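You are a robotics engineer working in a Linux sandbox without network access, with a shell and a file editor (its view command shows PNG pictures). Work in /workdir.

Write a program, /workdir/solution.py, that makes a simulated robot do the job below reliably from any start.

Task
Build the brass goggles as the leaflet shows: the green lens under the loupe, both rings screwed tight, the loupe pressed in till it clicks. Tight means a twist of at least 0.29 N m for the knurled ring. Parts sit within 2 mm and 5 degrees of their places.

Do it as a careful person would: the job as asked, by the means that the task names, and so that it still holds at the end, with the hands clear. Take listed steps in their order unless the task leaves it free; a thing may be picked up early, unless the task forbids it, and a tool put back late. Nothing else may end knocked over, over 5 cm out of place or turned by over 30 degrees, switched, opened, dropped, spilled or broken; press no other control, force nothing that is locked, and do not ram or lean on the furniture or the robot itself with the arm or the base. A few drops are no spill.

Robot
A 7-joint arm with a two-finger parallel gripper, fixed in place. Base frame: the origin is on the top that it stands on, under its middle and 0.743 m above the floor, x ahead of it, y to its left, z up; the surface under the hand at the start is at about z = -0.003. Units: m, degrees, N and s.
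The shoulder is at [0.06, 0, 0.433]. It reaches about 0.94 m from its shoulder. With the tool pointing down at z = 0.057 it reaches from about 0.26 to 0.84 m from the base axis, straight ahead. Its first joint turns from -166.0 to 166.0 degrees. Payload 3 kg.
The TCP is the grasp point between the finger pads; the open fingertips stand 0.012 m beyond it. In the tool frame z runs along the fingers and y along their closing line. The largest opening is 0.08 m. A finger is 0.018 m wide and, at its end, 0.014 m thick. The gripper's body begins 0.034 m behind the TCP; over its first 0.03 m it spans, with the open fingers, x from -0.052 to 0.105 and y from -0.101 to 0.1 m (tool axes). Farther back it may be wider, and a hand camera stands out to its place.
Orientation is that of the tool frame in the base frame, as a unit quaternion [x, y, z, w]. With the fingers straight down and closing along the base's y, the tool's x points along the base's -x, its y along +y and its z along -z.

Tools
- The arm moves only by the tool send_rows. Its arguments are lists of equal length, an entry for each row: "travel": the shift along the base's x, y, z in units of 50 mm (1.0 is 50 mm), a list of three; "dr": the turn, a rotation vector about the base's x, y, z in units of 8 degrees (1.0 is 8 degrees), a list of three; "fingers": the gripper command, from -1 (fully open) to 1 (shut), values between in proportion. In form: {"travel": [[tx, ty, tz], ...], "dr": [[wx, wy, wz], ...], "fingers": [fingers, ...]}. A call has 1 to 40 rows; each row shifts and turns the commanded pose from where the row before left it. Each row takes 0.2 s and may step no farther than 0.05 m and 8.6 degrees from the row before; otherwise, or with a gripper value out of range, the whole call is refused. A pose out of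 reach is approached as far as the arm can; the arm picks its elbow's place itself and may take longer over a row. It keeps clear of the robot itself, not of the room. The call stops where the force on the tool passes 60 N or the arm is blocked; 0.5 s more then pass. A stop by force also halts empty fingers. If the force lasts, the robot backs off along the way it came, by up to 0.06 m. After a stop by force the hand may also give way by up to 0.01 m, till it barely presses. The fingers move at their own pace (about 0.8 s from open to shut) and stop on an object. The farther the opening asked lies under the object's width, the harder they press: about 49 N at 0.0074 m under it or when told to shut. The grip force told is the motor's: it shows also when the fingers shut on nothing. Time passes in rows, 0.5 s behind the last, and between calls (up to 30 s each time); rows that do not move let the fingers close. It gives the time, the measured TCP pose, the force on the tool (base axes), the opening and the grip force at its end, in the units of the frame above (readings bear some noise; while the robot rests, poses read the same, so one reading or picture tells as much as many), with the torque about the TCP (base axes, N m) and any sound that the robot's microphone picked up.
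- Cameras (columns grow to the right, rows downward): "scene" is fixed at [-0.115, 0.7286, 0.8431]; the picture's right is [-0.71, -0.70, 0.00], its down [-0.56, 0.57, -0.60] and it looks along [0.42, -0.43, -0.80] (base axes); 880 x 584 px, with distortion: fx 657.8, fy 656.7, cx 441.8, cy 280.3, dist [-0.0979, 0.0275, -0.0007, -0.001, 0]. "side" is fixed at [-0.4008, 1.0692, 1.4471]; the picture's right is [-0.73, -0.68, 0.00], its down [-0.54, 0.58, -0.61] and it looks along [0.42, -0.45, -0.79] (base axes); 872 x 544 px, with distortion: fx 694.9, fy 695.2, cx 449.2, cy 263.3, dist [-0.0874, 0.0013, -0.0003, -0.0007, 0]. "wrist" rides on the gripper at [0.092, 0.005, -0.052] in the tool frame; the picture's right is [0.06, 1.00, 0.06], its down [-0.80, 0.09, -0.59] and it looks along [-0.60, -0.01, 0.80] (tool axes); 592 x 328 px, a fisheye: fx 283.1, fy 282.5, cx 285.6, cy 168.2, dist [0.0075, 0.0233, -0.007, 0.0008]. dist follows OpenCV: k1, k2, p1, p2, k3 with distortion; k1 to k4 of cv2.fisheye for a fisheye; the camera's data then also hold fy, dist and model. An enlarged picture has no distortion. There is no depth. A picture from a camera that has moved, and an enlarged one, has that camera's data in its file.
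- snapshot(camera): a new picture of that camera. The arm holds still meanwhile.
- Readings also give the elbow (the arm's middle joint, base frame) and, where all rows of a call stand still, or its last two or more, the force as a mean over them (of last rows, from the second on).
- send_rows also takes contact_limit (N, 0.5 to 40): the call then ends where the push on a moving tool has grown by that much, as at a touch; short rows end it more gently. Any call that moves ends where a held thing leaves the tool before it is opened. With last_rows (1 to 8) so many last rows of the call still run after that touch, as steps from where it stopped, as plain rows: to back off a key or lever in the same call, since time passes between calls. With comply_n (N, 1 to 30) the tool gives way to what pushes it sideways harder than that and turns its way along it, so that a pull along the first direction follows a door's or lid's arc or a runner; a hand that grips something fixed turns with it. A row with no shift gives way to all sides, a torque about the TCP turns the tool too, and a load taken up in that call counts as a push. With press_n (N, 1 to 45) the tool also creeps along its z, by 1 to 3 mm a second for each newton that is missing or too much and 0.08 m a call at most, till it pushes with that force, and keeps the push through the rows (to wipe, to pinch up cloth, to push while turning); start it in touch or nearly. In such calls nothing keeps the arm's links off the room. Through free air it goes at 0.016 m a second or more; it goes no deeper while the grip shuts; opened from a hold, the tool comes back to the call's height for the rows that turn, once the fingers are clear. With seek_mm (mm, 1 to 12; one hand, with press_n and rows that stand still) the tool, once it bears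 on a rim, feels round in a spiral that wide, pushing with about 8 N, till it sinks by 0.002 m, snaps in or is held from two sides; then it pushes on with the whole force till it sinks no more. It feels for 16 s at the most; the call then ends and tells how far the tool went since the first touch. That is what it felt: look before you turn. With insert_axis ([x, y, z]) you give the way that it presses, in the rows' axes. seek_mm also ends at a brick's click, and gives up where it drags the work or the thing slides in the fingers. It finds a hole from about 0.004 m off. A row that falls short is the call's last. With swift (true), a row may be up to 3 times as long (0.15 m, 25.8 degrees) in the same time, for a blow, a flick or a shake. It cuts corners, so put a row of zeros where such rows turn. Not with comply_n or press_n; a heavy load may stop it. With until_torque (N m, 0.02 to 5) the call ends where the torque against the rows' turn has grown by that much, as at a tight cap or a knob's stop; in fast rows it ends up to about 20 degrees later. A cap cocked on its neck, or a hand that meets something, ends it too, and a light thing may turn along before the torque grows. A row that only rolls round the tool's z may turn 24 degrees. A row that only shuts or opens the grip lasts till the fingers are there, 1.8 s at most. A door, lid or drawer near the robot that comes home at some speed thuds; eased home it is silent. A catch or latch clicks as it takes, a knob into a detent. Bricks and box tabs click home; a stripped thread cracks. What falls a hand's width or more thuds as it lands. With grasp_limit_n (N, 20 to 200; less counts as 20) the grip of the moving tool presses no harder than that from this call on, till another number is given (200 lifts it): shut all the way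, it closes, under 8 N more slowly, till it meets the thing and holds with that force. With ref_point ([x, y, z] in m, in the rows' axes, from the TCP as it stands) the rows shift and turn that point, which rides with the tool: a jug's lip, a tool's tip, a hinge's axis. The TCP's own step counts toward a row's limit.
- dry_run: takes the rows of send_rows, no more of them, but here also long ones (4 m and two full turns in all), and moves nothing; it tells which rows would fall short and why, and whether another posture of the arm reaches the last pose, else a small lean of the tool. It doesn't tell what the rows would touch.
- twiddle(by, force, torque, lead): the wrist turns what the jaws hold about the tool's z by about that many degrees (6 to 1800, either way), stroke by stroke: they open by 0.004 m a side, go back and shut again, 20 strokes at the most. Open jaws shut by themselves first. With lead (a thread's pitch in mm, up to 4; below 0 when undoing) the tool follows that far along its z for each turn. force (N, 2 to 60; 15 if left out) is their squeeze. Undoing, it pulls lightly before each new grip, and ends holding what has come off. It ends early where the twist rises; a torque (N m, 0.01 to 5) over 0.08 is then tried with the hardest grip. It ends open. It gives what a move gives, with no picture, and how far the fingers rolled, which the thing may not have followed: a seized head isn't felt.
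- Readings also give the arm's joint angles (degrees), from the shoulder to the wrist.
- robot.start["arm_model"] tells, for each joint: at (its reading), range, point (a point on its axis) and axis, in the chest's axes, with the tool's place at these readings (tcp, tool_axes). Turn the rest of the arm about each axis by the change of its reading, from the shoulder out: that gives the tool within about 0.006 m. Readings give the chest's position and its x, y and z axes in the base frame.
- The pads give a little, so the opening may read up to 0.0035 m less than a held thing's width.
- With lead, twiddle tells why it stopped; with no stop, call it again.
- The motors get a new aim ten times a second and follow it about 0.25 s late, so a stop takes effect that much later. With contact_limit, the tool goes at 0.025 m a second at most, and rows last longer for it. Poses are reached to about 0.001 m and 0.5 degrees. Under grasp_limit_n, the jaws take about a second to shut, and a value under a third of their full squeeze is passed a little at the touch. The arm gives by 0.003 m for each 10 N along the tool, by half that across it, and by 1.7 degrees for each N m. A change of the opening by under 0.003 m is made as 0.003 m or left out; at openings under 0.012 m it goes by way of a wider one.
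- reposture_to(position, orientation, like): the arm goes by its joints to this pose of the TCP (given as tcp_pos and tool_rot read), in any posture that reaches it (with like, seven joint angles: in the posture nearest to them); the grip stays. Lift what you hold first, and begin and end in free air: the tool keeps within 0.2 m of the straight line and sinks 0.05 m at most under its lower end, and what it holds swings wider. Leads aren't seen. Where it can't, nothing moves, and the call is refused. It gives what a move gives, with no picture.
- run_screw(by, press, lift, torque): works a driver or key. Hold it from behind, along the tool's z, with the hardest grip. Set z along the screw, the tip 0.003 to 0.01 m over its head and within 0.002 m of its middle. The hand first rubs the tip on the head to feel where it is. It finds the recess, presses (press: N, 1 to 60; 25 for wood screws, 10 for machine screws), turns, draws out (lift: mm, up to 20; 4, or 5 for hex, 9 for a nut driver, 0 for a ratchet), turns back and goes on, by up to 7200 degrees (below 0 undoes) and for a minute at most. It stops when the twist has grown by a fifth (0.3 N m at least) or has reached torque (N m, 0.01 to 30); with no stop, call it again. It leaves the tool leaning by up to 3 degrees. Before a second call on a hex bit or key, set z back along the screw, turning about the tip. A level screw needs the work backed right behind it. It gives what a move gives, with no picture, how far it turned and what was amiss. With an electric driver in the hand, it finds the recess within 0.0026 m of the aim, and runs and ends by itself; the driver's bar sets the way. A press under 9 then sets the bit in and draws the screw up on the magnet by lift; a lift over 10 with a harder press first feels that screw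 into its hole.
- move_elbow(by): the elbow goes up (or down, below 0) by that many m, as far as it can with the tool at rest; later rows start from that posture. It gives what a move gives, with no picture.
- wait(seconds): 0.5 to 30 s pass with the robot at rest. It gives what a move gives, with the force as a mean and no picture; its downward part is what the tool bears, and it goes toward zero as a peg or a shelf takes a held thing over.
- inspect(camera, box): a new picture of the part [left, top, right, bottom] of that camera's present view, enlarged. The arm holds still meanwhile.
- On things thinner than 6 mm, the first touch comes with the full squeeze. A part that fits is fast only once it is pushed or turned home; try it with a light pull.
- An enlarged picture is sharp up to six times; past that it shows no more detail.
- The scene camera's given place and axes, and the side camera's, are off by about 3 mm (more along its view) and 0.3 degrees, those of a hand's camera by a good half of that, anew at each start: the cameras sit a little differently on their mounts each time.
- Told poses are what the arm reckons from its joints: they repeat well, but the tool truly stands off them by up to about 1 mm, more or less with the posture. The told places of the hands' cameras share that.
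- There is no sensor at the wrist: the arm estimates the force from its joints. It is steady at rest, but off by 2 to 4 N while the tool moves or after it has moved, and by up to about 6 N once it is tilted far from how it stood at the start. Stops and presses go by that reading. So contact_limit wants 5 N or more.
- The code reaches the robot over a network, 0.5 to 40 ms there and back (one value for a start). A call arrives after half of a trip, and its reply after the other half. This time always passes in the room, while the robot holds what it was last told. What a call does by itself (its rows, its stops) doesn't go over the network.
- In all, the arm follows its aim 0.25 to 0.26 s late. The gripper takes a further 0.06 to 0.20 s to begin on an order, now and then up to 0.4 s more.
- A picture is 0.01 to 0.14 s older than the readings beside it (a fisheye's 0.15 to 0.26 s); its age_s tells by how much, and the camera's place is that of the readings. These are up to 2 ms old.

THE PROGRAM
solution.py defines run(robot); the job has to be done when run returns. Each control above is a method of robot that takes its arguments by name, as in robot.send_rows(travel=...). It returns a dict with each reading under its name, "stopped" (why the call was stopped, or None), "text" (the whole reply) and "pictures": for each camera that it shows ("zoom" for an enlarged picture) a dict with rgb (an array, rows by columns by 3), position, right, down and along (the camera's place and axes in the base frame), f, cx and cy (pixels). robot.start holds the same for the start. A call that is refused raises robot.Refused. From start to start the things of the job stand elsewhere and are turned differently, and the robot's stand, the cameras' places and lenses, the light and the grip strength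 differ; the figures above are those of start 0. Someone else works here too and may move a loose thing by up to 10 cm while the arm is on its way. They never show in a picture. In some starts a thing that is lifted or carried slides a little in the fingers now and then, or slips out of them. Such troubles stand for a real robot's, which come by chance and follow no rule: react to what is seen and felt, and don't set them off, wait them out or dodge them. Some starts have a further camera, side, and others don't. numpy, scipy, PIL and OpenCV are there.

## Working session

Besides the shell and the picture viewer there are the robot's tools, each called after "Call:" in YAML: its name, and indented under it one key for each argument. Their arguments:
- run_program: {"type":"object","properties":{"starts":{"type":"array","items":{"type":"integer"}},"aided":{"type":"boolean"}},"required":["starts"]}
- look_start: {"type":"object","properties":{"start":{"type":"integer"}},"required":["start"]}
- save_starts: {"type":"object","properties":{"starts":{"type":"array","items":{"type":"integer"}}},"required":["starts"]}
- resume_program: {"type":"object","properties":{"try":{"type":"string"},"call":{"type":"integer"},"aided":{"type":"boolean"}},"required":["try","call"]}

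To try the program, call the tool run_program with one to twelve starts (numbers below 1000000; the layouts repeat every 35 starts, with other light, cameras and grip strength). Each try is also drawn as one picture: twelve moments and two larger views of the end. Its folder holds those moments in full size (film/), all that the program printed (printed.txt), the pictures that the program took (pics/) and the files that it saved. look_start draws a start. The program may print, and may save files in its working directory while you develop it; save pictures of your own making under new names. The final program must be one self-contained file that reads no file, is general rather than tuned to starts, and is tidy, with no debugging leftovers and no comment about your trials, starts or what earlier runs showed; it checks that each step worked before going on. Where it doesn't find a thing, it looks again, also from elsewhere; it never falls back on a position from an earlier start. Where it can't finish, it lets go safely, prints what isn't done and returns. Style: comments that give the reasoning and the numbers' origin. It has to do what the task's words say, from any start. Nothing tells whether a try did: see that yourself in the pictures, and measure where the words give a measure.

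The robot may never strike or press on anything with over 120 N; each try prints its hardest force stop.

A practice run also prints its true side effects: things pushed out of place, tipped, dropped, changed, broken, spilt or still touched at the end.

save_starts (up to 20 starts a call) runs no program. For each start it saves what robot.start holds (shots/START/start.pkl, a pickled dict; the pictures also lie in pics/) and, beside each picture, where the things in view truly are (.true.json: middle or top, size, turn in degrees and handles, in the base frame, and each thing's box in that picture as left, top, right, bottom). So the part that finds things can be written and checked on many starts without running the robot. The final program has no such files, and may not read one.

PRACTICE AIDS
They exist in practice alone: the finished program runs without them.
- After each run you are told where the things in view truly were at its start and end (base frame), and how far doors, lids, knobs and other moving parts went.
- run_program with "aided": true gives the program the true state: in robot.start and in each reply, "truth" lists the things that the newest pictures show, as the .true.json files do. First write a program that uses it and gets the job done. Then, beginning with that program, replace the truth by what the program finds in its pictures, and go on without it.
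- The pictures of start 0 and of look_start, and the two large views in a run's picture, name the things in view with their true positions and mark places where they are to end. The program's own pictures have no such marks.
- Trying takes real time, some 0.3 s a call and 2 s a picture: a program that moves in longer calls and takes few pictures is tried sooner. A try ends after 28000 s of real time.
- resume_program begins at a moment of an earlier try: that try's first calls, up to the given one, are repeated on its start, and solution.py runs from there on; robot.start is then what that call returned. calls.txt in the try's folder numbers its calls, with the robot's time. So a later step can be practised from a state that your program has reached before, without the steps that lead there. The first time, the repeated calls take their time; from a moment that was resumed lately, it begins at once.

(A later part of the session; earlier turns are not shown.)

```bash
cd /workdir && cat src/p7_job.py
```

```text
# ---------------------------------------------------------------------------------------
# Grips
# ---------------------------------------------------------------------------------------

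# How far over a round part's foot the fingertips take it; half of a lens sinks into its cup.
TIP_HEIGHT = {RED_LENS: 8.9, GREEN_LENS: 8.9, GUARD: 2, RING: 4}


class Pinch:
    """Two opposite sides of a part for the pads to close on, in the part's own frame and mm:
    their distance, the point midway, the possible closing lines, and points of each side."""

    def __init__(self, across, centre, lines, sides):
        self.across, self.centre, self.lines = across, centre, lines
        self.sides = np.array(sides)[..., :3]

    def width(self, thing):
        return self.across * thing.scale


def wall(shape):
    """The pinch across a round part, or across the loupe's knob."""
    low, high, radius = shape.solids[0].figures[:3]
    return Pinch(2 * radius, (low + high) / 2 * Z, circle(1, 0, 24)[:, :3],
                 [segment(low * Z, high * Z, 12)])


# The loupe's lens is in the way of a finger that leans over its knob. From the knob's back to
# the far rim of the lens, though, it can be taken at any lean; and its lens, which stands on
# edge when it lies, can nearly always be reached by its two faces.
SPAN = Pinch(49.6, (18.9, 0, 42), turn(np.outer(np.add.outer((0, 180), (-12, 0, 12)), Z))[:, :3, 0],
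             [segment((0, 0, 39.2), (0, 0, 48), 8), segment((31.1, 0, 39.6), (31.1, 0, 44.6), 8)])
FACES = Pinch(5, (31.1, 0, 42.1), np.array([Z, -Z]), [circle(11.9, 42.1, 24, (31.1, 0))])


def round_grips(thing):
    """Tool poses that take an upright round part by its wall, and their costs."""
    heading, lean, higher = grid(np.arange(0, 360, 7.5), np.arange(-32, 33, 8), (0, 2.5))
    corner = 9 * np.abs(np.sin(np.radians(lean)))       # a leaning fingertip's corner dips
    height = (np.maximum(TIP_HEIGHT[thing.shape] * thing.size, 1.5 + corner) + higher) * MM
    goals = thing.pose @ pose(np.outer(height, Z)) @ pointing_down(heading, lean) @ pose(-TIP * Z)
    return goals, np.abs(lean) / 6 + higher


def lowest(tools, parts):
    """How low some balls on the tool come at each of its poses."""
    return (tools[..., 2, :3] @ parts[:, :3].T + tools[..., 2, 3:] - parts[:, 3]).min(-1)


def rests(held, tilt):
    """The two poses over the origin in which the hand can lay a part down at some tilt."""
    if held.shape is LOUPE:
        spins = (-LOUPE_ROLL, LOUPE_ROLL)
    else:
        spins = (-90, 90) - bearing(held.pose[1, :3])       # the closing line lies level
    places = turn(-tilt * Y) @ turn(np.outer(spins, Z)) @ pose(-held.shape.middle * held.scale * Z)
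    return np.array([pose(-held.at(place).points()[:, 2].min() * Z) @ place for place in places])


def turning_grips(pilot, thing, pinch, tilt, height=0.0):
    """Grips by which a part, however it lies, can be set down with its axis at some tilt,
    `height` over the bench. For each direction of the fingers the grip with room that has the
    part deepest between the pads is kept; the shallower that is, the more it costs."""
    fingers = np.vstack([finger_balls(pinch.width(thing) + more * MM) for more in (3.5, 9)])
    fingers = fingers[fingers[:, 2] > -15 * MM] + (0, 0, 0, 1.2 * MM)
    parts = np.vstack([fingers, pilot.hand + (0, 0, 0, 6 * MM)])
    lines = pinch.lines @ thing.pose[:3, :3].T
    offsets = np.column_stack(grid(np.arange(-12, 13), 0, np.arange(-3, 18, 0.6))) * MM
    grips, costs = [thing.pose], [np.inf]
    for line, lean in itertools.product(lines[np.abs(lines[:, 2]) < 0.45], range(-64, 65, 4)):
        level = unit(np.cross(Z, line))
        centred = (pose(thing.point(*pinch.centre), np.c_[level, line, np.cross(level, line)])
                   @ turn(lean * Y))
        held = thing.at(inverse(centred) @ thing.pose)
        x, _, z = np.moveaxis(carried(held.pose, pinch.sides * held.scale)
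                              + offsets[:, None, None], -1, 0) / MM
        hold = (np.minimum(9 - np.abs(x), 9 - np.abs(z - 3)) / 5).clip(0, 1).mean(2).min(1)
        tools = centred @ pose(-offsets)
        laid = (rests(held, tilt) @ inverse(held.pose))[:, None] @ pose(-offsets)
        fits = ((hold > 0.1) & (lowest(laid, parts).max(0) > -height)
                & (lowest(tools, parts) > pilot.room.level))
        fits[fits] = pilot.tool_gap(tools[fits], fingers) > 0
        if fits.any():
            grips.append(tools[(fits * hold).argmax()])
            costs.append(1.5 / (fits * hold).max())
    return np.array(grips), np.array(costs)


# ---------------------------------------------------------------------------------------
# The job
# ---------------------------------------------------------------------------------------

HOVER = 0.022   # how far over the first touch a part is checked, with its seat still in sight

# What goes on each cup, from the bottom up.
STACKS = [("frame", "green lens", "first guard", "first ring"),
          ("frame", "red lens", "second guard", "second ring")]

# Where a round part's foot comes to lie in the frame, how far over that it may first touch, and
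# how near it must be before it is let go (mm). A ring comes to lie on the start of its thread,
# near which it is never lifted again, for it would take the frame along. Three turns of 1.5 mm
# pitch then draw it down.
SEAT = {RED_LENS: (LEDGE, 8, 3), GREEN_LENS: (LEDGE, 8, 3), GUARD: (CUP_TOP, 8, 3),
        RING: (37.2, 12, 6)}
PITCH, TIGHT_FOOT = 1.5, 32.5

# In N m. Tight is 0.29; the reading is noisy by 0.05, and the wrist's friction adds up to 0.25.
SNUG_TWIST, TIGHT_TWIST, AMPLE_TWIST = 0.2, 0.35, 0.65


class Builder:
    """The steps of the job. Each begins from where things are, so it can be tried again."""

    def __init__(self, robot):
        self.arm, self.things = Arm(robot), {}
        camera = Camera(robot.snapshot(camera="wrist")["pictures"]["wrist"], self.arm.tool)
        self.pilot = Pilot(self.arm, camera, self.things)
        self.scout = Scout(self.arm, camera, self.pilot)
        self.taken = None       # the held part's name, its width, and where the tool took it

    def pick(self, name, pinch, goals, costs):
        """Takes a part by the best of the grips, after a last look that it is still there."""
        arm, thing = self.arm, self.things[name]
        width, backs = pinch.width(thing), -0.065 * goals[:, :3, 2]
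        index = self.pilot.reach(goals, costs, backs, (width + 3.5 * MM, width + 9 * MM))
        view = self.scout.zoom(thing.middle, 0.045)
        if not self.scout.measure(name, [view], thing, freedom(3, 1, 1, thing.shape is LOUPE)):
            self.scout.lose(name, thing)
            raise Setback(f"the {name} is no longer where it was")
        seen = self.things[name]
        if length(seen.middle - thing.middle) > 6 * MM or abs(seen.tilt - thing.tilt) > 5:
            raise Setback(f"the {name} has shifted")
        goal = pose(seen.middle - thing.middle) @ goals[index]
        arm.jaws(width + 9 * MM)
        if (not arm.line(pose(backs[index] / 8) @ goal, contact_limit=TOUCH)
                or arm.feel(goal) > 2.5 * MM):
            self.scout.lose(name, seen)
            raise Setback(f"the fingers met something on their way to the {name}")
        arm.jaws(0, grasp_limit_n=200 if thing.shape is LOUPE else 35)
        if abs(arm.opening - width) > 2.5 * MM:
            self.scout.lose(name, seen)
            raise Setback(f"the fingers missed the {name}")
        self.taken = name, width, goal
        self.pilot.held = seen.at(inverse(goal) @ self.things.pop(name).pose)
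        # An upright part may sit in something, so it is drawn out along its axis.
        arm.shift(0.04 * (seen.pose[:3, 2] if seen.tilt < 20 else Z), speed=0.04)
        self.measure_held()

    def take(self, name, pinch, grips_for):
        """Picks a part; one that lies so that no grip has room is first laid out better."""
        for _ in range(4):
            with contextlib.suppress(NoRoom):
                return self.pick(name, pinch, *grips_for(self.scout.where(name)))
            self.lay_out(name)
        raise Setback(f"the {name} does not come to lie right")

    def lay_out(self, name):
        """Moves a part to a clear spot, and turns it as near upright as the hand can. That is
        by a quarter turn at most, so one that is upside down goes by way of its edge."""
        thing = self.scout.where(name)
        if thing.shape is LOUPE:
            ways = [(pinch, 90) for pinch in (FACES, SPAN, wall(LOUPE))]
        else:
            ways = [(wall(thing.shape), tilt) for tilt in (0, 90, 97, 180)]
        for pinch, tilt in ways:
            with contextlib.suppress(NoRoom):
                self.pick(name, pinch, *turning_grips(self.pilot, thing, pinch, tilt))
                break
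        else:
            raise Setback(f"the hand cannot get at the {name}")
        spots, costs = self.scout.clear_spots()
        spot, heading, way = grid(range(len(spots)), np.arange(0, 360, 20), (0, 1))
        places = pose(spots[spot]) @ turn(np.outer(heading, Z)) @ rests(self.pilot.held, tilt)[way]
        # A little chance keeps a part from being laid down in the same awkward way twice.
        self.lower(None, places, costs[spot] + 2 * RANDOM.random(len(spot)), 0, 3 * MM)
        self.let_go()
        self.scout.look_again(name)

    def measure_held(self):
        """Sees how the part lies in the fingers now; it may have slid."""
        held = self.pilot.held
        guess, loupe = held.at(self.arm.tool @ held.pose), held.shape is LOUPE
        view = self.scout.zoom(guess.middle, 0.055 if loupe else 0.04)
        for spread in (freedom(2, 2, 4, 4 * loupe), freedom(4, 4, 10, 10 * loupe)):
            share, seen = fit([view], guess, spread, tries=16)
            if share > FOUND:
                self.pilot.held = seen.at(inverse(view.tool) @ seen.pose)
                return
        raise Setback(f"the {self.taken[0]} is not in the fingers as it was taken")

    def lower(self, base, seats, costs, depth, allowance):
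        """Lowers the held part into the best of the seats. It may touch `depth` above the seat
        and must get within `allowance` of it. The part and the thing that it goes onto, its
        base, are measured from one pose of the arm, so that the arm's own errors cancel."""
        arm, pilot, scout = self.arm, self.pilot, self.scout
        for _ in range(5):
            planned = seats @ inverse(pilot.held.pose)
            index = pilot.reach(planned, costs, (depth + HOVER) * Z)
            if base:
                before, point = self.things[base], seats[index, :3, 3]
                scout.measure(base, [scout.zoom(point, 0.05)], before, freedom(1, 0.5, 0, 0.5))
                seats = pose(self.things[base].point(*before.local(point)) - point) @ seats
            self.measure_held()
            goal = seats[index] @ inverse(pilot.held.pose)
            if (length((goal - planned[index])[:3, 3]) > 4 * MM
                    or length(turn_between(goal, planned[index])) > 4):
                continue
            if (arm.line(pose((depth + 3 * MM) * Z) @ goal, contact_limit=TOUCH)
                    and arm.feel(pose(-MM * Z) @ goal) < allowance + MM):
                return
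            arm.line(pose((depth + HOVER) * Z) @ goal, 0.03)
        raise Setback(f"the {self.taken[0]} does not go into its seat")

    def let_go(self):
        """Opens a little, rises clear, and only then opens wide."""
        arm, held = self.arm, self.pilot.held
        if held:
            self.things[self.taken[0]], self.pilot.held = held.at(arm.tool @ held.pose), None
        arm.jaws(max(arm.asked, arm.opening + 10 * MM * (arm.asked == 0)))
        if arm.tool[2, 3] < 0.1:
            arm.shift(0.05 * Z)
        arm.jaws(FULL_OPENING)

    def lies_at(self, name, seat, within):
        """Whether a part, as last seen, stands upright at a point of the frame (in its mm)."""
        thing = self.scout.where(name)
        off = self.things["frame"].local(thing.pose[:3, 3]) - seat
        return max(length(off[:2]), abs(off[2])) < within and thing.tilt < 3.5

    def check(self, name, seat, within):
        """Looks whether a part that was let go sits in its seat; in doubt, from more sides."""
        for count in (1, 3):
            frame = self.things["frame"]
            views = self.scout.close_views(frame.point(*seat) + 0.012 * Z, 0.055, count)
            # The frame has a little play in its jig.
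            self.scout.measure("frame", views, frame, freedom(0.7, 0.4, 0, 1))
            found = self.scout.measure(name, views, self.things[name],
                                       freedom(1.5, 1.5, 3, 2 * (name == "loupe")))
            if found and self.lies_at(name, seat, within):
                return
        if not found:
            self.scout.lose(name, self.things[name])
        raise Setback(f"the {name} does not sit right")

    def survey(self):
        self.arm.jaws(FULL_OPENING)
        self.arm.shift(max(0.37 - self.arm.tool[2, 3], 0) * Z, speed=0.15)
        self.scout.take_stock()

    def mount(self, name, cup):
        """Sets a lens, a guard or a ring on one of the cups."""
        shape, frame = SHAPES[name], self.things["frame"]
        foot, depth, allowance = SEAT[shape]
        seat = np.r_[CUPS[cup], foot]
        if self.lies_at(name, seat, 1.5):
            return
        way_up = self.things[name].points() + np.linspace(0, 0.03, 7)[:, None, None] * Z
        if "loupe" in self.things and self.things["loupe"].distance(way_up).min() < 3 * MM:
            self.stand_loupe()
        self.take(name, wall(shape), round_grips)
        # A part has to pass over the one beneath it, which has a little play on its cup.
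        base = STACKS[cup][STACKS[cup].index(name) - 1]
        point = frame.point(*seat)
        if base != "frame":
            point[:2] = self.things[base].middle[:2]
        # A guard's spokes go along the strap, as on the leaflet. Leaning fingers would meet the
        # cup before a lens is right down, so they may let it slide the last bit.
        spin, short = grid(np.arange(0, 360, 60 if shape is GUARD else 10), (0, 1.5, 3, 4.5))
        seats = pose(point + np.outer(short, Z) * MM, frame.pose[:3, :3]) @ turn(np.outer(spin, Z))
        self.lower(base, seats, 2 * short, depth * frame.scale, allowance * MM)
        self.let_go()
        self.check(name, seat, 1.5)

    def tighten(self, opening):
        """Turns the ring on in small steps with the hardest grip; its seat stiffens by only
        0.05 N m a degree. Tells the twist reached, over what the wrist reads when let go."""
        arm, twist = self.arm, 0
        arm.jaws(0, grasp_limit_n=200)
        for _ in range(15):
            arm.line(arm.aim @ turn(2 * Z))
            twist = max(twist, arm.torque[2])
            if twist > AMPLE_TWIST + 0.05:
                break
        arm.jaws(opening)
        return twist - arm.torque[2]

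    def screw_down(self, ring, first, stroke, opening):
        """Turns a ring clockwise, stroke by stroke from the first pose, and tells whether it
        got tight. A light grip runs it down, so that it cannot be driven hard into its seat."""
        arm, rolled, snug, before = self.arm, 0, False, 0
        fall = max(self.things["frame"].local(ring.pose[:3, 3])[2] - TIGHT_FOOT, 0)

        def sunk(angle):
            return pose(-min(PITCH * angle / 360, fall) * ring.scale * Z) @ first

        while rolled < 5 * 360:
            arm.line(sunk(rolled))
            if snug:
                twist = self.tighten(opening)
                # Where the pads slide short of an ample twist, two tight turns are the proof.
                if twist > AMPLE_TWIST - 0.1 or min(twist, before) > TIGHT_TWIST:
                    return True
                snug, before = twist > SNUG_TWIST, twist
            else:
                arm.jaws(0, grasp_limit_n=20)
                if abs(arm.opening - wall(RING).width(ring)) > 2.5 * MM:
                    return False
                free = arm.line(sunk(rolled + stroke) @ turn(stroke * Z), until_torque=0.35)
                snug = not free or arm.torque[2] > SNUG_TWIST or rolled > 3 * 360
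                arm.jaws(opening)
            rolled += max(length(turn_between(first, arm.tool)), 10)
        return False

    def screw_on(self, name, cup):
        """Sets a ring on its thread, runs it down, and draws it tight."""
        arm, pilot, tight = self.arm, self.pilot, np.r_[CUPS[cup], TIGHT_FOOT]
        if not self.lies_at(name, tight + 2 * Z, 4.2):          # not on its thread yet
            self.mount(name, cup)
        frame, ring = self.things["frame"], self.things[name]
        # The gap between the rings is 24 mm, so the 14 mm fingers may open only a little.
        opening = wall(RING).width(ring) + 5 * MM
        centre = np.r_[frame.point(*tight)[:2], ring.point(0, 0, TIP_HEIGHT[RING])[2] + TIP]
        goals = pose(centre) @ pointing_down(np.arange(0, 360, 10), 0)
        room = pilot.roll_room(goals, pilot.weigh(goals, 0, 0.04 * Z, [opening])[1])
        index = pilot.reach(goals, np.where(room > 10, 500 / (room + 1), np.inf), 0.04 * Z, [opening])
        arm.jaws(opening + 2 * MM)
        if not arm.line(goals[index], 0.02, contact_limit=TOUCH):
            self.scout.lose(name, ring)
            raise Setback(f"the fingers met something on their way to the {name}")
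        arm.jaws(opening)
        done = self.screw_down(ring, goals[index] @ turn(-room[index] * Z), 2 * room[index], opening)
        self.let_go()
        self.things[name] = ring.at(pose(frame.point(*tight)))
        self.check(name, tight, 1.5)
        if not done:
            raise Setback(f"the {name} is not tight")

    def plugging_grips(self, pinch, seats, easy_lean):
        """Grips on the loupe, costed also by how well it can then be plugged into one of the
        seats: with room for the arm, with little lean, and not seen end-on by the camera."""
        loupe, pilot = self.things["loupe"], self.pilot
        grips, costs = turning_grips(pilot, loupe, pinch, 0, seats[0, 2, 3] - pilot.room.level)
        axes = loupe.pose[:3, 2] @ grips[:, :3, :3]
        costs += ((angle_between(axes, -Z) / easy_lean) ** 2
                  + 8 * (axes @ unit(self.scout.camera.mount[:3, 3])) ** 4)
        return grips, np.min([pilot.weigh(seat @ inverse(loupe.pose) @ grips, costs, 0.033 * Z,
                                          [pinch.width(loupe) + more for more in (0, 0.01)])[0]
                              for seat in seats], 0)

    def stand_loupe(self):
        """The loupe lies on its side, but must be held from above to go into the frame; its
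        stand holds it upright while the hand changes its grip."""
        if self.scout.where("loupe").tilt < 25:
            return
        stand = self.scout.where("stand")
        seats = (stand.pose @ pose((STAND_SOCKET_TOP - PEG_LENGTH) * stand.scale * Z)
                 @ turn(np.outer((45, 135, 225, 315), Z)))      # the square peg fits four ways
        self.take("loupe", SPAN, lambda _: self.plugging_grips(SPAN, seats, 45))
        self.lower("stand", seats, 0, PEG_LENGTH * stand.scale, 4 * MM)
        self.let_go()
        if self.scout.look_again("loupe").tilt > 25:
            raise Setback("the loupe does not stand in its stand")

    def press(self, most):
        """Pushes down in steps of 5 N until something clicks, giving way to any push sideways:
        the arm yields by 0.3 mm a newton along the tool and by half that across it."""
        arm = self.arm
        first, floor = arm.force * (1, 1, 0), arm.tool[2, 3] - 7 * MM
        for _ in range(16):
            if arm.sounds or arm.force[2] > most or arm.tool[2, 3] < floor:
                break
            arm.shift((arm.force - first) * (0.1, 0.1, 0) * MM - 1.5 * MM * Z)
        arm.line(arm.tool)

    def fit_loupe(self):
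        """Plugs the loupe into the frame, with its lens over the green one."""
        arm, scale = self.arm, self.things["frame"].scale
        seat = np.r_[SOCKET_AT, SOCKET_TOP - PEG_LENGTH]
        if not self.lies_at("loupe", seat, 4):
            self.stand_loupe()
            seats = self.things["frame"].pose @ pose(seat * scale) @ turn([225 * Z])
            self.pick("loupe", wall(LOUPE), *self.plugging_grips(wall(LOUPE), seats, 8))
            arm.sounds = ""
            self.lower("frame", seats, 0, PEG_LENGTH * scale, 5 * MM)
            self.press(25)                      # more would slide the knob through the pads
            self.let_go()
        if not arm.sounds:
            top = self.things["loupe"].point(0, 0, LOUPE_LENGTH)
            goals = pose(top + (TIP + 4 * MM) * Z) @ pointing_down(np.arange(0, 360, 15), 0)
            arm.jaws(0)
            goal = goals[self.pilot.reach(goals, 0, 0.02 * Z)]
            arm.line(pose(-8 * MM * Z) @ goal, 0.01, contact_limit=TOUCH)
            self.press(48)                      # push fits take up to 42 N; the arm stops at 60
            self.let_go()
        self.check("loupe", seat, 1.2)
        if not arm.sounds:
            raise Setback("the loupe has not clicked")

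    def recover(self):
        """Frees the hand after a setback. A part still held goes back where it came from."""
        arm, pilot, held = self.arm, self.pilot, self.pilot.held
        arm.rest()
        if held:
            name, width, origin = self.taken
            with contextlib.suppress(Setback):
                if arm.opening > width - 3 * MM:
                    pilot.reach((pose(0.03 * Z) @ origin)[None], 0)
                    arm.line(origin, 0.015, contact_limit=TOUCH)
            pilot.held = None
            self.scout.lose(name, held.at(arm.tool @ held.pose))
        with contextlib.suppress(Setback):
            self.let_go()

    def withdraw(self):
        next(self.scout.viewpoints(self.things["frame"].middle, 0.3, 1))

    def steps(self):
        """The leaflet's steps in order, each as (title, method, its arguments)."""
        return [("find the kit", self.survey),
                ("set the green lens in its cup", self.mount, "green lens", 0),
                ("set the red lens in its cup", self.mount, "red lens", 1),
                ("put a guard over the green lens", self.mount, "first guard", 0),
                ("put a guard over the red lens", self.mount, "second guard", 1),
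                ("screw a ring over the green lens", self.screw_on, "first ring", 0),
                ("screw a ring over the red lens", self.screw_on, "second ring", 1),
                ("click the loupe in", self.fit_loupe),
                ("take the hand away", self.withdraw)]

    def build(self):
        """Takes the steps one by one; a step that keeps failing ends the job."""
        steps = self.steps()
        for index, (_, step, *arguments) in enumerate(steps):
            reasons = []
            while len(reasons) < 10 and max(map(reasons.count, reasons), default=0) < 4:
                self.pilot.whim = 2 * len(reasons)
                try:
                    step(*arguments)
                    break
                except (Setback, self.arm.robot.Refused) as setback:
                    reasons.append(str(setback))
                    self.recover()
            else:
                print(f"Stopped because {reasons[-1]}. Not done:",
                      "; ".join(title for title, *_ in steps[index:]))
                return
        print("The goggles are built.")


def run(robot):
    Builder(robot).build()
```

```bash
cd /workdir && cat src/p1_head.py src/p2_shapes.py
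```

```text
"""Builds the brass goggles: lenses, guards, knurled rings, then the loupe.

The hand camera does the seeing. A sweep from above gives a map of what stands on the
bench and a rough place for each part; enlarged close views, to which a model's edges are
fitted, give places to a few tenths of a millimetre. Every part is looked at just before
it is gripped, again in the fingers over its seat, and once more when it has been let go.

Lengths are in metres and angles in degrees; a pose is a 4 x 4 matrix in the base frame.
"""
import contextlib
import copy
import itertools

import cv2
import numpy as np
from scipy import ndimage
from scipy.spatial import Delaunay, cKDTree
from scipy.spatial.transform import Rotation

MM = 0.001
X, Y, Z = np.eye(3)


class Setback(Exception):
    """A step did not work out; it may be begun afresh."""


class NoRoom(Setback):
    """The arm can get to none of the poses offered."""


# ---------------------------------------------------------------------------------------
# Poses
# ---------------------------------------------------------------------------------------

def pose(position=(0, 0, 0), rotation=np.eye(3)):
    """The pose, or the stack of poses, with these positions and rotation matrices."""
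    position, rotation = np.asarray(position, float), np.asarray(rotation, float)
    result = np.zeros(np.broadcast_shapes(position.shape[:-1], rotation.shape[:-2]) + (4, 4))
    result[..., :3, :3], result[..., :3, 3], result[..., 3, 3] = rotation, position, 1
    return result


def turn(vector):
    """The pose that only turns, by a rotation vector (or by each of a list of them)."""
    return pose(rotation=Rotation.from_rotvec(vector, degrees=True).as_matrix())


def turn_between(first, second):
    """The rotation vector, in base axes, that turns the first pose like the second."""
    change = second[..., :3, :3] @ np.swapaxes(first[..., :3, :3], -1, -2)
    return Rotation.from_matrix(change).as_rotvec(degrees=True)


def inverse(place):
    return np.linalg.inv(place)


def carried(place, points):
    """Points given in a pose's own frame, in the outer frame."""
    turned = points @ np.swapaxes(place[..., :3, :3], -1, -2).copy()
    return turned + (place[:3, 3] if place.ndim == 2 else place[..., None, :3, 3])


def length(vectors):
    return np.sqrt(np.einsum("...i,...i", vectors, vectors))


def unit(vectors):
    return vectors / np.maximum(length(vectors), 1e-12)[..., None]


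def bearing(vector):
    return np.degrees(np.arctan2(vector[..., 1], vector[..., 0]))


def angle_between(first, second):
    return np.degrees(np.arccos(np.clip((unit(first) * unit(second)).sum(-1), -1, 1)))


def wrapped(angle, period=360):
    return (angle + period / 2) % period - period / 2


def grid(*ranges):
    """Every combination of the given values, as one flat array for each range."""
    return [values.ravel() for values in np.meshgrid(*ranges, indexing="ij")]


def pointing_down(heading, lean):
    """Tool orientations: fingers down, the camera's side toward `heading`, then leant about
    the closing line. A lean above 0 lifts the camera and lowers the back of the hand."""
    return (turn(np.multiply.outer(heading, Z)) @ turn(180 * X)
            @ turn(np.multiply.outer(lean, Y)))


# ---------------------------------------------------------------------------------------
# Shapes. Their figures are in mm, measured in enlarged pictures, for a kit of size 1; all
# the pieces of one kit share a size, which is read off the goggle frame.
# ---------------------------------------------------------------------------------------

# An edge is a list of samples (point, direction, radius). A radius other than 0 marks the
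# flank of a rod, which shows that far to one side of its axis from wherever it is seen.

def circle(radius, z, count, at=(0, 0)):
    angles = np.linspace(0, 2 * np.pi, count, endpoint=False)
    cos, sin, nil = np.cos(angles), np.sin(angles), np.zeros(count)
    return np.c_[at[0] + radius * cos, at[1] + radius * sin, nil + z, -sin, cos, nil, nil]


def segment(start, end, count, radius=0):
    run = np.subtract(end, start)
    points = start + np.outer((np.arange(count) + 0.5) / count, run)
    return np.c_[points, np.tile(np.r_[unit(run), radius], (count, 1))]


def flanks(radius, low, high, count, at=(0, 0)):
    return np.vstack([segment((*at, low), (*at, high), count, side * radius) for side in (-1, 1)])


def corners(half, z, at=(0, 0), angle=0):
    signs = np.array([(1, 1), (-1, 1), (-1, -1), (1, -1)])
    return carried(pose((*at, z)) @ turn(angle * Z), np.c_[signs * half, np.zeros(4)])


def rectangle(half, z, count, at=(0, 0), angle=0):
    ends = corners(half, z, at, angle)
    return np.vstack([segment(ends[k - 1], ends[k], count) for k in range(4)])


class Tube:
    """An upright cylinder, hollow if it has a bore; `bevel` and `mouth` chamfer its top."""

    def __init__(self, low, high, radius, bore=0, at=(0, 0), bevel=0, mouth=0):
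        self.figures = low, high, radius, bore, at, bevel, mouth
        rims = {(radius, low), (radius, high - bevel), (radius - bevel, high)}
        if bore:
            rims |= {(bore, low), (bore, high - mouth), (bore + mouth, high)}
        self.edges = np.vstack([circle(r, z, int(8 + 2.5 * r), at) for r, z in sorted(rims)]
                               + [flanks(radius, low, high - bevel, int(high - low) + 1, at)])

    def distance(self, points):
        low, high, radius, bore, at, bevel, mouth = self.figures
        r, z = length(points[..., :2] - at), points[..., 2]
        across = np.maximum(r - radius, bore - r) if bore else r - radius
        chamfer = np.maximum(r - radius + bevel, bore - r + mouth if bore else -np.inf) + z - high
        return np.maximum(prism_distance(across, z, low, high), chamfer / np.sqrt(2))


class Block:
    """An upright box, turned by `angle`; with a hole it is a square socket."""

    def __init__(self, low, high, half, at=(0, 0), angle=0, hole=0):
        self.figures = low, high, np.array(half), at, turn(angle * Z)[:2, :2], hole
        uprights = zip(corners(half, low, at, angle), corners(half, high, at, angle))
        count = int(min(6 + max(half), 30))
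        edges = [rectangle(half, z, count, at, angle) for z in (low, high)]
        edges += [segment(*ends, int(min(high - low, 8)) + 1) for ends in uprights]
        self.edges = np.vstack(edges + [rectangle(hole, high, count, at, angle)] * bool(hole))

    def distance(self, points):
        low, high, half, at, axes, hole = self.figures
        local = np.abs((points[..., :2] - at) @ axes)
        across = prism_distance(local[..., 0] - half[0], local[..., 1], -half[1], half[1])
        if hole:
            across = np.maximum(across, hole - local.max(-1))
        return prism_distance(across, points[..., 2], low, high)


def prism_distance(across, z, low, high):
    """Signed distance from a prism, given the signed distance from its footprint."""
    along = np.maximum(low - z, z - high)
    outside = np.hypot(np.maximum(across, 0), np.maximum(along, 0))
    return outside + np.minimum(np.maximum(across, along), 0)


class Shape:
    """Solids, a few bold edges by which to search for them, and the height of their middle."""

    def __init__(self, name, middle, solids, outline):
        self.name, self.middle, self.solids = name, middle, solids
        self.outline = np.vstack(outline)
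        self.edges = np.vstack([solid.edges for solid in solids])
        self.extent = length(self.edges[:, :3] - middle * Z).max()


class Thing:
    """A shape of some size at some pose."""

    def __init__(self, shape, place, size):
        self.shape, self.pose, self.size = shape, place, size
        self.scale = size * MM
        self.middle, self.extent = self.point(0, 0, shape.middle), shape.extent * self.scale

    def at(self, place):
        return Thing(self.shape, place, self.size)

    @property
    def tilt(self):
        return angle_between(self.pose[:3, 2], Z)

    def flipped(self):
        return self.at(self.pose @ pose(2 * self.shape.middle * self.scale * Z) @ turn(180 * X))

    def point(self, *local):
        return carried(self.pose, np.multiply(local, self.scale))

    def points(self):
        return carried(self.pose, self.shape.edges[:, :3] * self.scale)

    def local(self, points):
        return carried(inverse(self.pose), points) / self.scale

    def distance(self, points):
        local = self.local(points)
        return self.scale * np.min([solid.distance(local) for solid in self.shape.solids], 0)


def lens_shape(name):
    solids = [Tube(1, 16, 19, bore=16.4, bevel=1), Tube(0, 15.2, 16.4)]
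    return Shape(name, 8, solids, [circle(18.7, 15.3, 24), flanks(19, 2, 14, 3)])


# The round parts stand on z = 0.
RED_LENS, GREEN_LENS = lens_shape("red lens"), lens_shape("green lens")
GUARD = Shape("lens guard", 5.5,
              [Tube(0, 11, 22.45, bore=19.45, bevel=0.6), Tube(8.5, 11, 9, bore=6.9)],
              [circle(22.3, 10.6, 20), circle(19.45, 11, 20), flanks(22.45, 1, 10, 2)])
SPOKES = np.vstack([segment(inner[:3], outer[:3], 5, side) for side in (-0.9, 0.9)
                    for inner, outer in zip(circle(10, 10, 6), circle(18.5, 10, 6))])
RING = Shape("knurled ring", 9.5,
             [Tube(0, 17.5, 26, bore=23.6), Tube(16.5, 19, 25.25, bore=19.75)],
             [circle(25.6, 18.5, 20), circle(19.75, 19, 20), flanks(26, 2, 16, 3)])
ROUND = (RED_LENS, GREEN_LENS, GUARD, RING)

# The loupe stands on the tip of its square peg and holds its lens out along x.
# By itself it lies on its knob and on the rim of its lens, which is rolled to either side.
LOUPE_LENGTH, KNOB_RADIUS, PEG_LENGTH, LOUPE_ROLL = 57.5, 6.25, 10.5, 78
LOUPE = Shape("loupe", 36,
              [Tube(39.2, LOUPE_LENGTH, KNOB_RADIUS, bevel=0.8),           # knob
               Tube(12, 39.2, 2.5),                                        # stem
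               Block(PEG_LENGTH, 12, (4.3, 4.3), angle=45),                # collar
               Block(0.7, PEG_LENGTH, (2.95, 2.95), angle=45),             # peg
               Block(41, 43.5, (6.5, 1.9), at=(12.3, 0)),                  # arm
               Tube(39.6, 44.6, 12.9, bore=10.9, at=(31.1, 0))],           # rim of the lens
              [flanks(KNOB_RADIUS, 40, 57, 4), flanks(2.5, 13, 39, 4), flanks(3.2, 1, 10, 2)]
              + [circle(5.6, z, 6) for z in (39.2, LOUPE_LENGTH)] + [circle(2.5, 0, 4)]
              + [circle(12.9, z, 10, at=(31.1, 0)) for z in (39.6, 44.6)])

# The frame lies in its jig, whose board is 12 thick; z = 0 is the bench, x runs along the strap.
CUPS = [(38, 0), (-38, 0)]       # the first is the one beside the loupe's socket
LEDGE, CUP_TOP, SOCKET_AT, SOCKET_TOP = 30, 38, (61.45, 23.45), 27.8
BOARD_HALF = (128, 41)
FRAME = Shape("goggle frame", 28,
              [Tube(17, CUP_TOP, 22.5, bore=19.3, at=cup, mouth=0.85) for cup in CUPS]
              + [Tube(17, LEDGE, 19.3, bore=16.8, at=cup) for cup in CUPS]
              + [Block(12.6, SOCKET_TOP, (6.1, 6.1), at=SOCKET_AT, hole=4)],
              [circle(radius, CUP_TOP, 16, cup) for cup in CUPS for radius in (19.8, 22.5)]
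              + [rectangle(BOARD_HALF, 12, 5)]
              + [rectangle(half, SOCKET_TOP, 2, SOCKET_AT) for half in (3.4, 6.1)])
JIG = Shape("jig", 10, [Block(0, 12, BOARD_HALF), Block(12, 20, (48, 31)),      # board, rails,
                        Block(12, 20, (124, 15)), Block(12, 25, (68, 10))],     # strap, lugs
            [rectangle(BOARD_HALF, 12, 5)])

# The loupe's stand: a plate with a square socket in its middle and a post under the lens.
STAND_HALF, STAND_SOCKET_TOP, POST_AT = (43.6, 33.7), 23.8, (-22, -22)
STAND = Shape("loupe stand", 20,
              [Block(0, 12.2, STAND_HALF), Block(12.2, STAND_SOCKET_TOP, (7.3, 7.3), hole=4.3),
               Tube(12.2, 52.1, 6, at=POST_AT)],
              [rectangle(STAND_HALF, 12.2, 5), rectangle(7.3, STAND_SOCKET_TOP, 3),
               circle(6, 52.1, 8, POST_AT), flanks(6, 14, 50, 4, POST_AT)])

# The raised plate that the robot is bolted to, in the base frame.
PLATE = Thing(Shape("plate", 51, [Block(0, 102, (173, 175))], [rectangle((173, 175), 102, 5)]),
              pose((-0.027, 0.044, 0)), 1)

# A finger's black pad about its own middle, which lies PAD_HALF beyond half the opening.
FULL_OPENING, TIP, PAD_HALF = 0.08, 12 * MM, 4.72
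PAD = Shape("pad", 0, [Block(-5.6, 9.6, (8.85, PAD_HALF))], [rectangle((8.85, PAD_HALF), -5.6, 4)])


def balls(radius, xs, ys, zs):
    """Rows of (x, y, z, radius) on a lattice."""
    return np.column_stack(grid(xs, ys, zs, [radius])) * MM


def finger_balls(opening):
    """Balls that fill both fingers, in the tool frame: 18 wide and 14 thick along the pad,
    flaring to 21 by 27 at the root."""
    ys = opening / 2 / MM + np.linspace(0, 14, 5)
    layers = [balls(0, np.linspace(-9, 9, 5), np.r_[ys, -ys], [12])]
    for z in np.linspace(9, -34, 10):
        flare = np.clip((-5 - z) / 25, 0, 1)
        ys = opening / 2 / MM + np.linspace(3, 11 + 13 * flare, 3)
        layers.append(balls(3, np.linspace(-1, 1, 3) * (6 + 1.5 * flare), np.r_[ys, -ys], [z]))
    return np.vstack(layers)


def hand_balls(camera):
    """Balls that fill the rest of the hand, given the camera's place in the tool frame."""
    x, y, z = camera / MM
    return np.vstack(
        [balls(8, [-11, 0, 11], np.linspace(-94, 94, 21), [-42]),       # body
         balls(23, [0], np.linspace(-80, 80, 11), [-64]),
         balls(30, [0], np.linspace(-75, 75, 9), [-92]),
         balls(8, [-45, -34], [-9, 9], [-56, -68, -80]),                # box on its back
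         balls(19, [x - 1], [y - 7, y + 7], [z - 11]),                  # camera
         balls(27, [0], [-62, 62], [-130]),                             # handle and cable
         balls(50, [0], [0], np.linspace(-130, -280, 7))]               # wrist
        + [balls(9, [x - back], [y], [z - 12 - 0.45 * back]) for back in (24, 36, 48)])  # stalk
```

```bash
cd /workdir && cat src/p4_arm.py src/p5_pilot.py
```

```text
# ---------------------------------------------------------------------------------------
# The robot
# ---------------------------------------------------------------------------------------

ROW_SHIFT, ROW_TURN, ROW_TIME, MOST_ROWS = 0.05, 8.0, 0.2, 40    # send_rows' units and limit
TOUCH = 7       # N; the arm's force reading alone wanders by up to 4


class Chain:
    """The arm's kinematics, from robot.start["arm_model"]; postures come in stacks."""

    def __init__(self, start):
        model = start["arm_model"]
        chest = pose(start["chest position"], np.transpose(start["chest axes"]))
        self.at = np.array(model["at"])
        self.low, self.high = np.transpose(model["range"])
        self.points = carried(chest, model["point"])
        self.axes = unit(np.array(model["axis"]) @ chest[:3, :3].T)
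        axes = Rotation.from_matrix(np.transpose(model["tool_axes"])).as_matrix()
        self.tool = chest @ pose(model["tcp"], axes)

    def forward(self, postures):
        """The tool's poses, and a point on each joint's axis and that axis."""
        link = pose(np.zeros((len(postures), 3)))
        points, axes = [], []
        for point, axis, change in zip(self.points, self.axes, (postures - self.at).T):
            points.append(link[:, :3, :3] @ point + link[:, :3, 3])
            axes.append(link[:, :3, :3] @ axis)
            link = link @ pose(point) @ turn(np.outer(change, axis)) @ pose(-point)
        return link @ self.tool, np.stack(points, 1), np.stack(axes, 1)

    def solve(self, postures, goals, rounds, spare=False):
        """Postures that reach the goals by the least change, as the robot's own rows do, and
        whether they do. With `spare` the free elbow also draws the joints off their limits."""
        postures = np.array(np.broadcast_to(postures, (len(goals), 7)))
        middle, half = (self.high + self.low) / 2, (self.high - self.low) / 2
        for left in range(rounds, -1, -1):
            tools, points, axes = self.forward(postures)
            error = np.c_[(goals - tools)[:, :3, 3], np.radians(turn_between(tools, goals))]
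            if not left:
                return postures, length(error) < 0.5 * MM
            rates = np.concatenate([np.cross(axes, tools[:, None, :3, 3] - points), axes], -1)
            jacobian = np.swapaxes(rates, 1, 2)
            wish = np.zeros(postures.shape + (1,))
            if spare and left > 5:
                off = (postures - middle) / half
                wish[..., 0] = -0.25 * off ** 7 - 0.15 * off * [0, 0, 1, 0, 0, 0, 0]
            damped = jacobian @ rates + 1e-4 * np.eye(6)
            step = wish + rates @ np.linalg.solve(damped, error[..., None] - jacobian @ wish)
            step = np.degrees(step[..., 0])
            step /= np.maximum(1, np.abs(step).max(1, keepdims=True) / 20)
            postures = np.clip(postures + step, self.low, self.high)

    def margin(self, postures):
        """How far each posture's tightest joint is from its limit."""
        return np.minimum(postures - self.low, self.high - postures).min(-1)

    def arm_balls(self, postures):
        """Balls over the forearm and the wrist's housing, in the base frame."""
        _, points, axes = self.forward(postures)
        elbow, wrist = points[:, 3], points[:, 5]
        centres = [elbow] + [wrist - back * axes[:, 4] for back in np.linspace(0, 0.36, 7)]
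        centres += [wrist - back * axes[:, 4] + out * axes[:, 5]
                    for back, out in ((0, 0.07), (0.06, 0.06), (0.12, 0.04))]
        centres = np.stack(centres, 1)
        return np.concatenate([centres, np.full(centres.shape[:2] + (1,), 0.06)], -1)


class Arm:
    """Sends the robot's calls and keeps its newest readings."""

    def __init__(self, robot):
        self.robot = robot
        self.chain = Chain(robot.start)
        self.sounds = ""
        self.read(robot.start)
        self.aim = self.tool            # the commanded pose, from which rows count
        self.asked = self.opening       # the opening asked

    def read(self, reply):
        self.force, self.torque = np.array(reply["force"]), np.array(reply["wrist_torque"])
        self.sounds += str(reply.get("heard") or "")
        self.tool = pose(reply["tcp_pos"], Rotation.from_quat(reply["tool_rot"]).as_matrix())
        self.posture = np.array(reply["joint angles"])
        self.opening = reply["gripper_width"]
        self.stop = reply["stopped"] or ""

    def call(self, name, **arguments):
        """Runs a control after which the commanded pose is where the tool stands."""
        self.read(getattr(self.robot, name)(**arguments))
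        self.aim = self.tool
        if "left the tool" in self.stop:
            raise Setback("the part slipped out of the fingers")

    def rows(self, count, shift=np.zeros(3), spin=np.zeros(3), **options):
        fingers = float(np.clip(1 - 2 * self.asked / FULL_OPENING, -1, 1))
        self.call("send_rows", travel=[(shift / count / ROW_SHIFT).tolist()] * count,
                  dr=[(spin / count / ROW_TURN).tolist()] * count, fingers=[fingers] * count,
                  **options)

    def line(self, goal, speed=0.06, **options):
        """Moves the tool straight to a pose; tells whether it got there without a stop."""
        shift, spin = (goal - self.aim)[:3, 3], turn_between(self.aim, goal)
        count = max(length(shift) / (speed * ROW_TIME), length(spin) / ROW_TURN, 1)
        self.rows(int(min(np.ceil(count), MOST_ROWS)), shift, spin, **options)
        if not self.stop:
            self.aim = goal
        return not self.stop

    def feel(self, goal):
        """Creeps toward a pose until something is in the way; tells how far short it stays."""
        unloaded = self.force
        if not self.line(goal, 0.008, contact_limit=TOUCH):
            # The arm draws back from a touch by some 2 mm, and a part that only caught on a
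            # chamfer slides on; so it goes on in steps, by the force read at rest.
            way = (goal - self.aim)[:3, 3]
            steps = int(length(way) / (1.2 * MM)) + 1
            for _ in range(steps):
                self.shift(way / steps)
                if (unloaded - self.force) @ unit(way) > TOUCH:
                    break
            self.line(self.tool)
        return length((goal - self.tool)[:3, 3])

    def shift(self, vector, **options):
        return self.line(pose(vector) @ self.aim, **options)

    def jaws(self, opening, **options):
        aim, self.asked = self.aim, min(opening, FULL_OPENING)
        self.rows(2, **options)
        self.aim = aim

    def swing(self, posture):
        """Moves by the joints, in legs short enough to follow the path that was checked.
        Tells whether the robot agreed to."""
        first = self.posture
        legs = int(np.abs((posture - first)[:6]).max() // 50) + 1
        for waypoint in np.linspace(first, posture, legs + 1)[1:]:
            goal = self.chain.forward(waypoint[None])[0][0]
            try:
                self.call("reposture_to", position=goal[:3, 3].tolist(), like=waypoint.tolist(),
                          orientation=Rotation.from_matrix(goal[:3, :3]).as_quat().tolist())
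            except self.robot.Refused:
                return False
            if self.stop:
                raise Setback(f"the arm stopped on its way: {self.stop}")
            self.aim = goal
        return True

    def rest(self):
        """Lets the arm settle, for a picture is up to a quarter of a second old."""
        self.read(self.robot.wait(seconds=0.5))


class Room:
    """The furniture as a map of heights, and the distance from it throughout the arm's reach."""
    CELL, RADIUS, CEILING = 7 * MM, 1.05, 0.62

    def __init__(self, hub, level, cloud):
        self.level, self.marks = level, cKDTree(cloud[:, :2])
        steps = np.arange(-self.RADIUS, self.RADIUS, self.CELL)
        self.corner = hub + (steps[0], steps[0], level)
        cells = hub[:2] + np.column_stack(grid(steps, steps)).reshape(len(steps), -1, 2)
        heights = np.full(cells.shape[:2], -1.0)
        cloud = cloud[(cloud[:, 2] > level + 0.022) & (length((cloud - hub)[:, :2]) < 1)]
        indices = np.round((cloud - self.corner)[:, :2] / self.CELL).astype(int)
        np.maximum.at(heights, tuple(indices.T), cloud[:, 2])
        heights = np.maximum(ndimage.grey_closing(heights, 4), self.leaflet_and_wall(cells, cloud))
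        # On the robot's own plate stand the arm's column and, behind it, a pole.
        heights[length(cells - hub[:2]) < 0.08] = 0.45
        heights[length(cells - (-0.16, 0.17)) < 0.05] = self.CEILING
        self.heights = heights
        # Layer by layer; a byte holds whole mm up to 140, which is as far as anything looks.
        self.field = np.full((int(self.CEILING / self.CELL) + 1, *heights.shape), 140, np.uint8)
        for layer in range(len(self.field)):
            across = cells_from(heights >= level + (layer - 0.5) * self.CELL).clip(0, 20)
            for up, above in enumerate(self.field[layer:layer + 20]):
                above[:] = np.minimum(above, np.sqrt(across ** 2 + up ** 2) * self.CELL / MM + 0.5)

    def leaflet_and_wall(self, cells, cloud):
        """Blank paper and plaster have no edges, so the leaflet's slope is drawn through its
        print, and the wall that it stands against is put up behind its ridge."""
        tall, sheet = cloud[cloud[:, 2] > self.level + 0.09], []
        for trio in RANDOM.choice(tall, (300, 3)) if len(tall) else ():
            normal = unit(np.cross(*(trio[1:] - trio[0])))
            near = tall[np.abs((tall - trio[0]) @ normal) < 4 * MM]
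            if 0.25 < abs(normal[2]) < 0.75 and len(near) > len(sheet):
                sheet = near
        if len(sheet) < 100:
            return -1
        centre = sheet.mean(0)
        normal = np.linalg.eigh(np.cov(sheet.T))[1][:, 0]
        slope = -normal[:2] / normal[2]
        sideways = unit(slope[::-1] * (1, -1))
        first, last = np.percentile(sheet[:, :2] @ sideways, (0.5, 99.5)) + (-0.02, 0.02)
        ridge = np.percentile(sheet[:, 2], 99.5) + 0.015
        plane = centre[2] + (cells - centre[:2]) @ slope
        paper = np.where((cells @ sideways > first) & (cells @ sideways < last), plane, -1)
        return np.where(plane > ridge + 0.05, self.CEILING, np.minimum(paper, ridge))

    def distance(self, points):
        x, y, z = np.moveaxis((points - self.corner) / self.CELL, -1, 0)
        return ndimage.map_coordinates(self.field, (z, x, y), float, order=1, mode="nearest") * MM


def unease(gap, comfort):
    """A cost that grows from 0 at a comfortable gap to 1 at none."""
    return (1 - gap / comfort).clip(0) ** 2


class Pilot:
    """Chooses among poses of the tool and brings the arm there without touching anything."""

    def __init__(self, arm, camera, things):
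        self.arm, self.chain, self.hand, self.things = arm, arm.chain, camera.hand, things
        self.hub = self.chain.points[0] * (1, 1, 0)
        self.room = Room(self.hub, 0, np.zeros((0, 3)))
        self.held = None        # the thing in the fingers, with its pose in the tool frame
        self.whim = 0           # chance's share in a choice, lest one that failed be made again

    def gap(self, centres, radii, floor=0.0):
        """For each set of balls, its least distance from the room and the known things."""
        # The map is good to about 4 mm.
        gaps = np.minimum(self.room.distance(centres) - 4 * MM,
                          centres[..., 2] - self.room.level - floor)
        for thing in (PLATE, *self.things.values()):
            near = length(centres - thing.middle) < thing.extent + radii + 0.03
            gaps[near] = np.minimum(gaps[near], thing.distance(centres[near]))
        return (gaps - radii).min(-1)

    def tool_gap(self, tools, parts, floor=0.0):
        return self.gap(carried(tools, parts[:, :3]), parts[:, 3], floor)

    def arm_gap(self, postures):
        parts = self.chain.arm_balls(postures)
        return self.gap(parts[..., :3], parts[..., 3])

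    def weigh(self, goals, costs, backs, openings):
        """Adds to each goal's cost for crowding and for awkward joints, on a straight way in
        from `backs` behind it. Gives the costs, infinite where the hand or the arm doesn't
        fit, and the postures from which to go in. A cost of 1 is a mild dislike."""
        costs = np.array(np.broadcast_to(costs, len(goals)), float)
        ways = [pose(share * backs) @ goals for share in (0, 0.15, 0.4, 0.7, 1)]
        fingers = np.vstack([finger_balls(opening) for opening in openings])
        for parts, floor, least, comfort in ((self.hand, 0, 2, 30), (fingers, -1, 0.3, 6)):
            live = np.isfinite(costs)
            gaps = np.min([self.tool_gap(tools[live], parts, floor) for tools in ways], 0) / MM
            costs[live] += np.where(gaps > least, 4 * unease(gaps, comfort), np.inf)
        live = np.argsort(costs)[:min(np.isfinite(costs).sum(), 160)]
        best, postures = np.full(len(goals), np.inf), np.zeros((len(goals), 7))
        outward = bearing(goals[live, :3, 3] - self.hub)
        seeds = [np.outer(outward, np.eye(7)[0]) + (0, 20, 0, 130, twist, 40, roll)
                 for twist, roll in itertools.product((-80, 0, 80), (-135, 45))]
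        for seed in [self.arm.posture, *seeds] if len(live) else ():
            outer, reached = self.chain.solve(seed, ways[-1][live], 35, spare=True)
            inner, inside = self.chain.solve(outer, goals[live], 6)
            margin = np.minimum(self.chain.margin(outer), self.chain.margin(inner))
            gaps = np.minimum(self.arm_gap(outer), self.arm_gap(inner))
            trip = np.abs(outer - self.arm.posture) @ (1, 1, 1, 1, 1, 1, 0.5) / 150
            total = costs[live] + 3 * unease(margin, 20) + 3 * unease(gaps, 0.04) + trip
            better = reached & inside & (margin > 2) & (gaps > 5 * MM) & (total < best[live])
            best[live[better]], postures[live[better]] = total[better], outer[better]
        return best, postures

    def roll_room(self, goals, postures):
        """How far the tool can roll either way from each goal, up to 85 degrees."""
        room = np.full(len(goals), 85)
        for way in (-1, 1):
            rolled = postures
            for roll in range(5, 90, 10):
                tools = goals @ turn(way * roll * Z)
                rolled, reached = self.chain.solve(rolled, tools, 6)
                gaps = np.minimum(self.tool_gap(tools, self.hand), self.arm_gap(rolled))
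                free = reached & (self.chain.margin(rolled) > 3) & (gaps > 5 * MM)
                room = np.where(free, room, room.clip(0, max(roll - 10, 0)))
        return room

    def travel_gap(self, postures):
        """The least gap round the arm, the hand and its load in each posture. They also stay
        as high as a loose part stands, in case one has been moved into the way."""
        parts = [self.hand, finger_balls(self.arm.opening)]
        if self.held:
            points = self.held.points()[::5]
            parts.append(np.c_[points, np.zeros(len(points))])
        tools = self.chain.forward(postures)[0]
        return np.minimum(self.tool_gap(tools, np.vstack(parts), 0.02), self.arm_gap(postures))

    def route(self, posture):
        """A clear chain of postures to this one, or None. Low ways are tried first, so that what
        slips out doesn't fall far; then higher ones nearer the hub, with the elbow anyhow."""
        ends = np.array([self.arm.posture, posture])
        tools, end_gaps = self.chain.forward(ends)[0], self.travel_gap(ends)
        spokes = (tools[:, :3, 3] - self.hub) * (1, 1, 0)
        for attempt, height in enumerate([0, 0.11, 0.16, 0.24, *np.linspace(0.16, 0.4, 30)]):
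            chance = RANDOM.random((2, 1)) * (attempt > 3)
            shifts = (np.outer((height - tools[:, 2, 3]).clip(0), Z)
                      + chance * (0.38 * unit(spokes) - spokes))
            seeds = ends + (attempt > 3) * RANDOM.normal(0, 20, ends.shape)
            vias, reached = self.chain.solve(seeds, pose(shifts) @ tools, 25, spare=attempt > 3)
            stops = [ends[0], *vias[reached & (length(shifts) > 5 * MM)], ends[1]]
            path = np.vstack([np.linspace(first, last, int(np.abs(last - first).max() / 1.5) + 5)
                              for first, last in zip(stops, stops[1:])])
            # 12 mm are wanted, except near an end that has less.
            away = length(path[:, None] - ends)
            wanted = np.minimum(12 * MM, (end_gaps - MM + away * MM / 2).min(1))
            if (self.travel_gap(path) > wanted).all():
                return stops[1:]
        return None

    def reach(self, goals, costs, backs=np.zeros(3), openings=None):
        """Goes to `backs` behind the best of the goals, and tells which one that is."""
        costs = costs + self.whim * RANDOM.random(len(goals))
        costs, postures = self.weigh(goals, costs, backs, openings or [self.arm.opening])
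        for index in np.argsort(costs)[:min(np.isfinite(costs).sum(), 8)]:
            stops = self.route(postures[index])
            if stops and all(self.arm.swing(stop) for stop in stops):
                return index
        raise NoRoom("the hand finds no room there")
```

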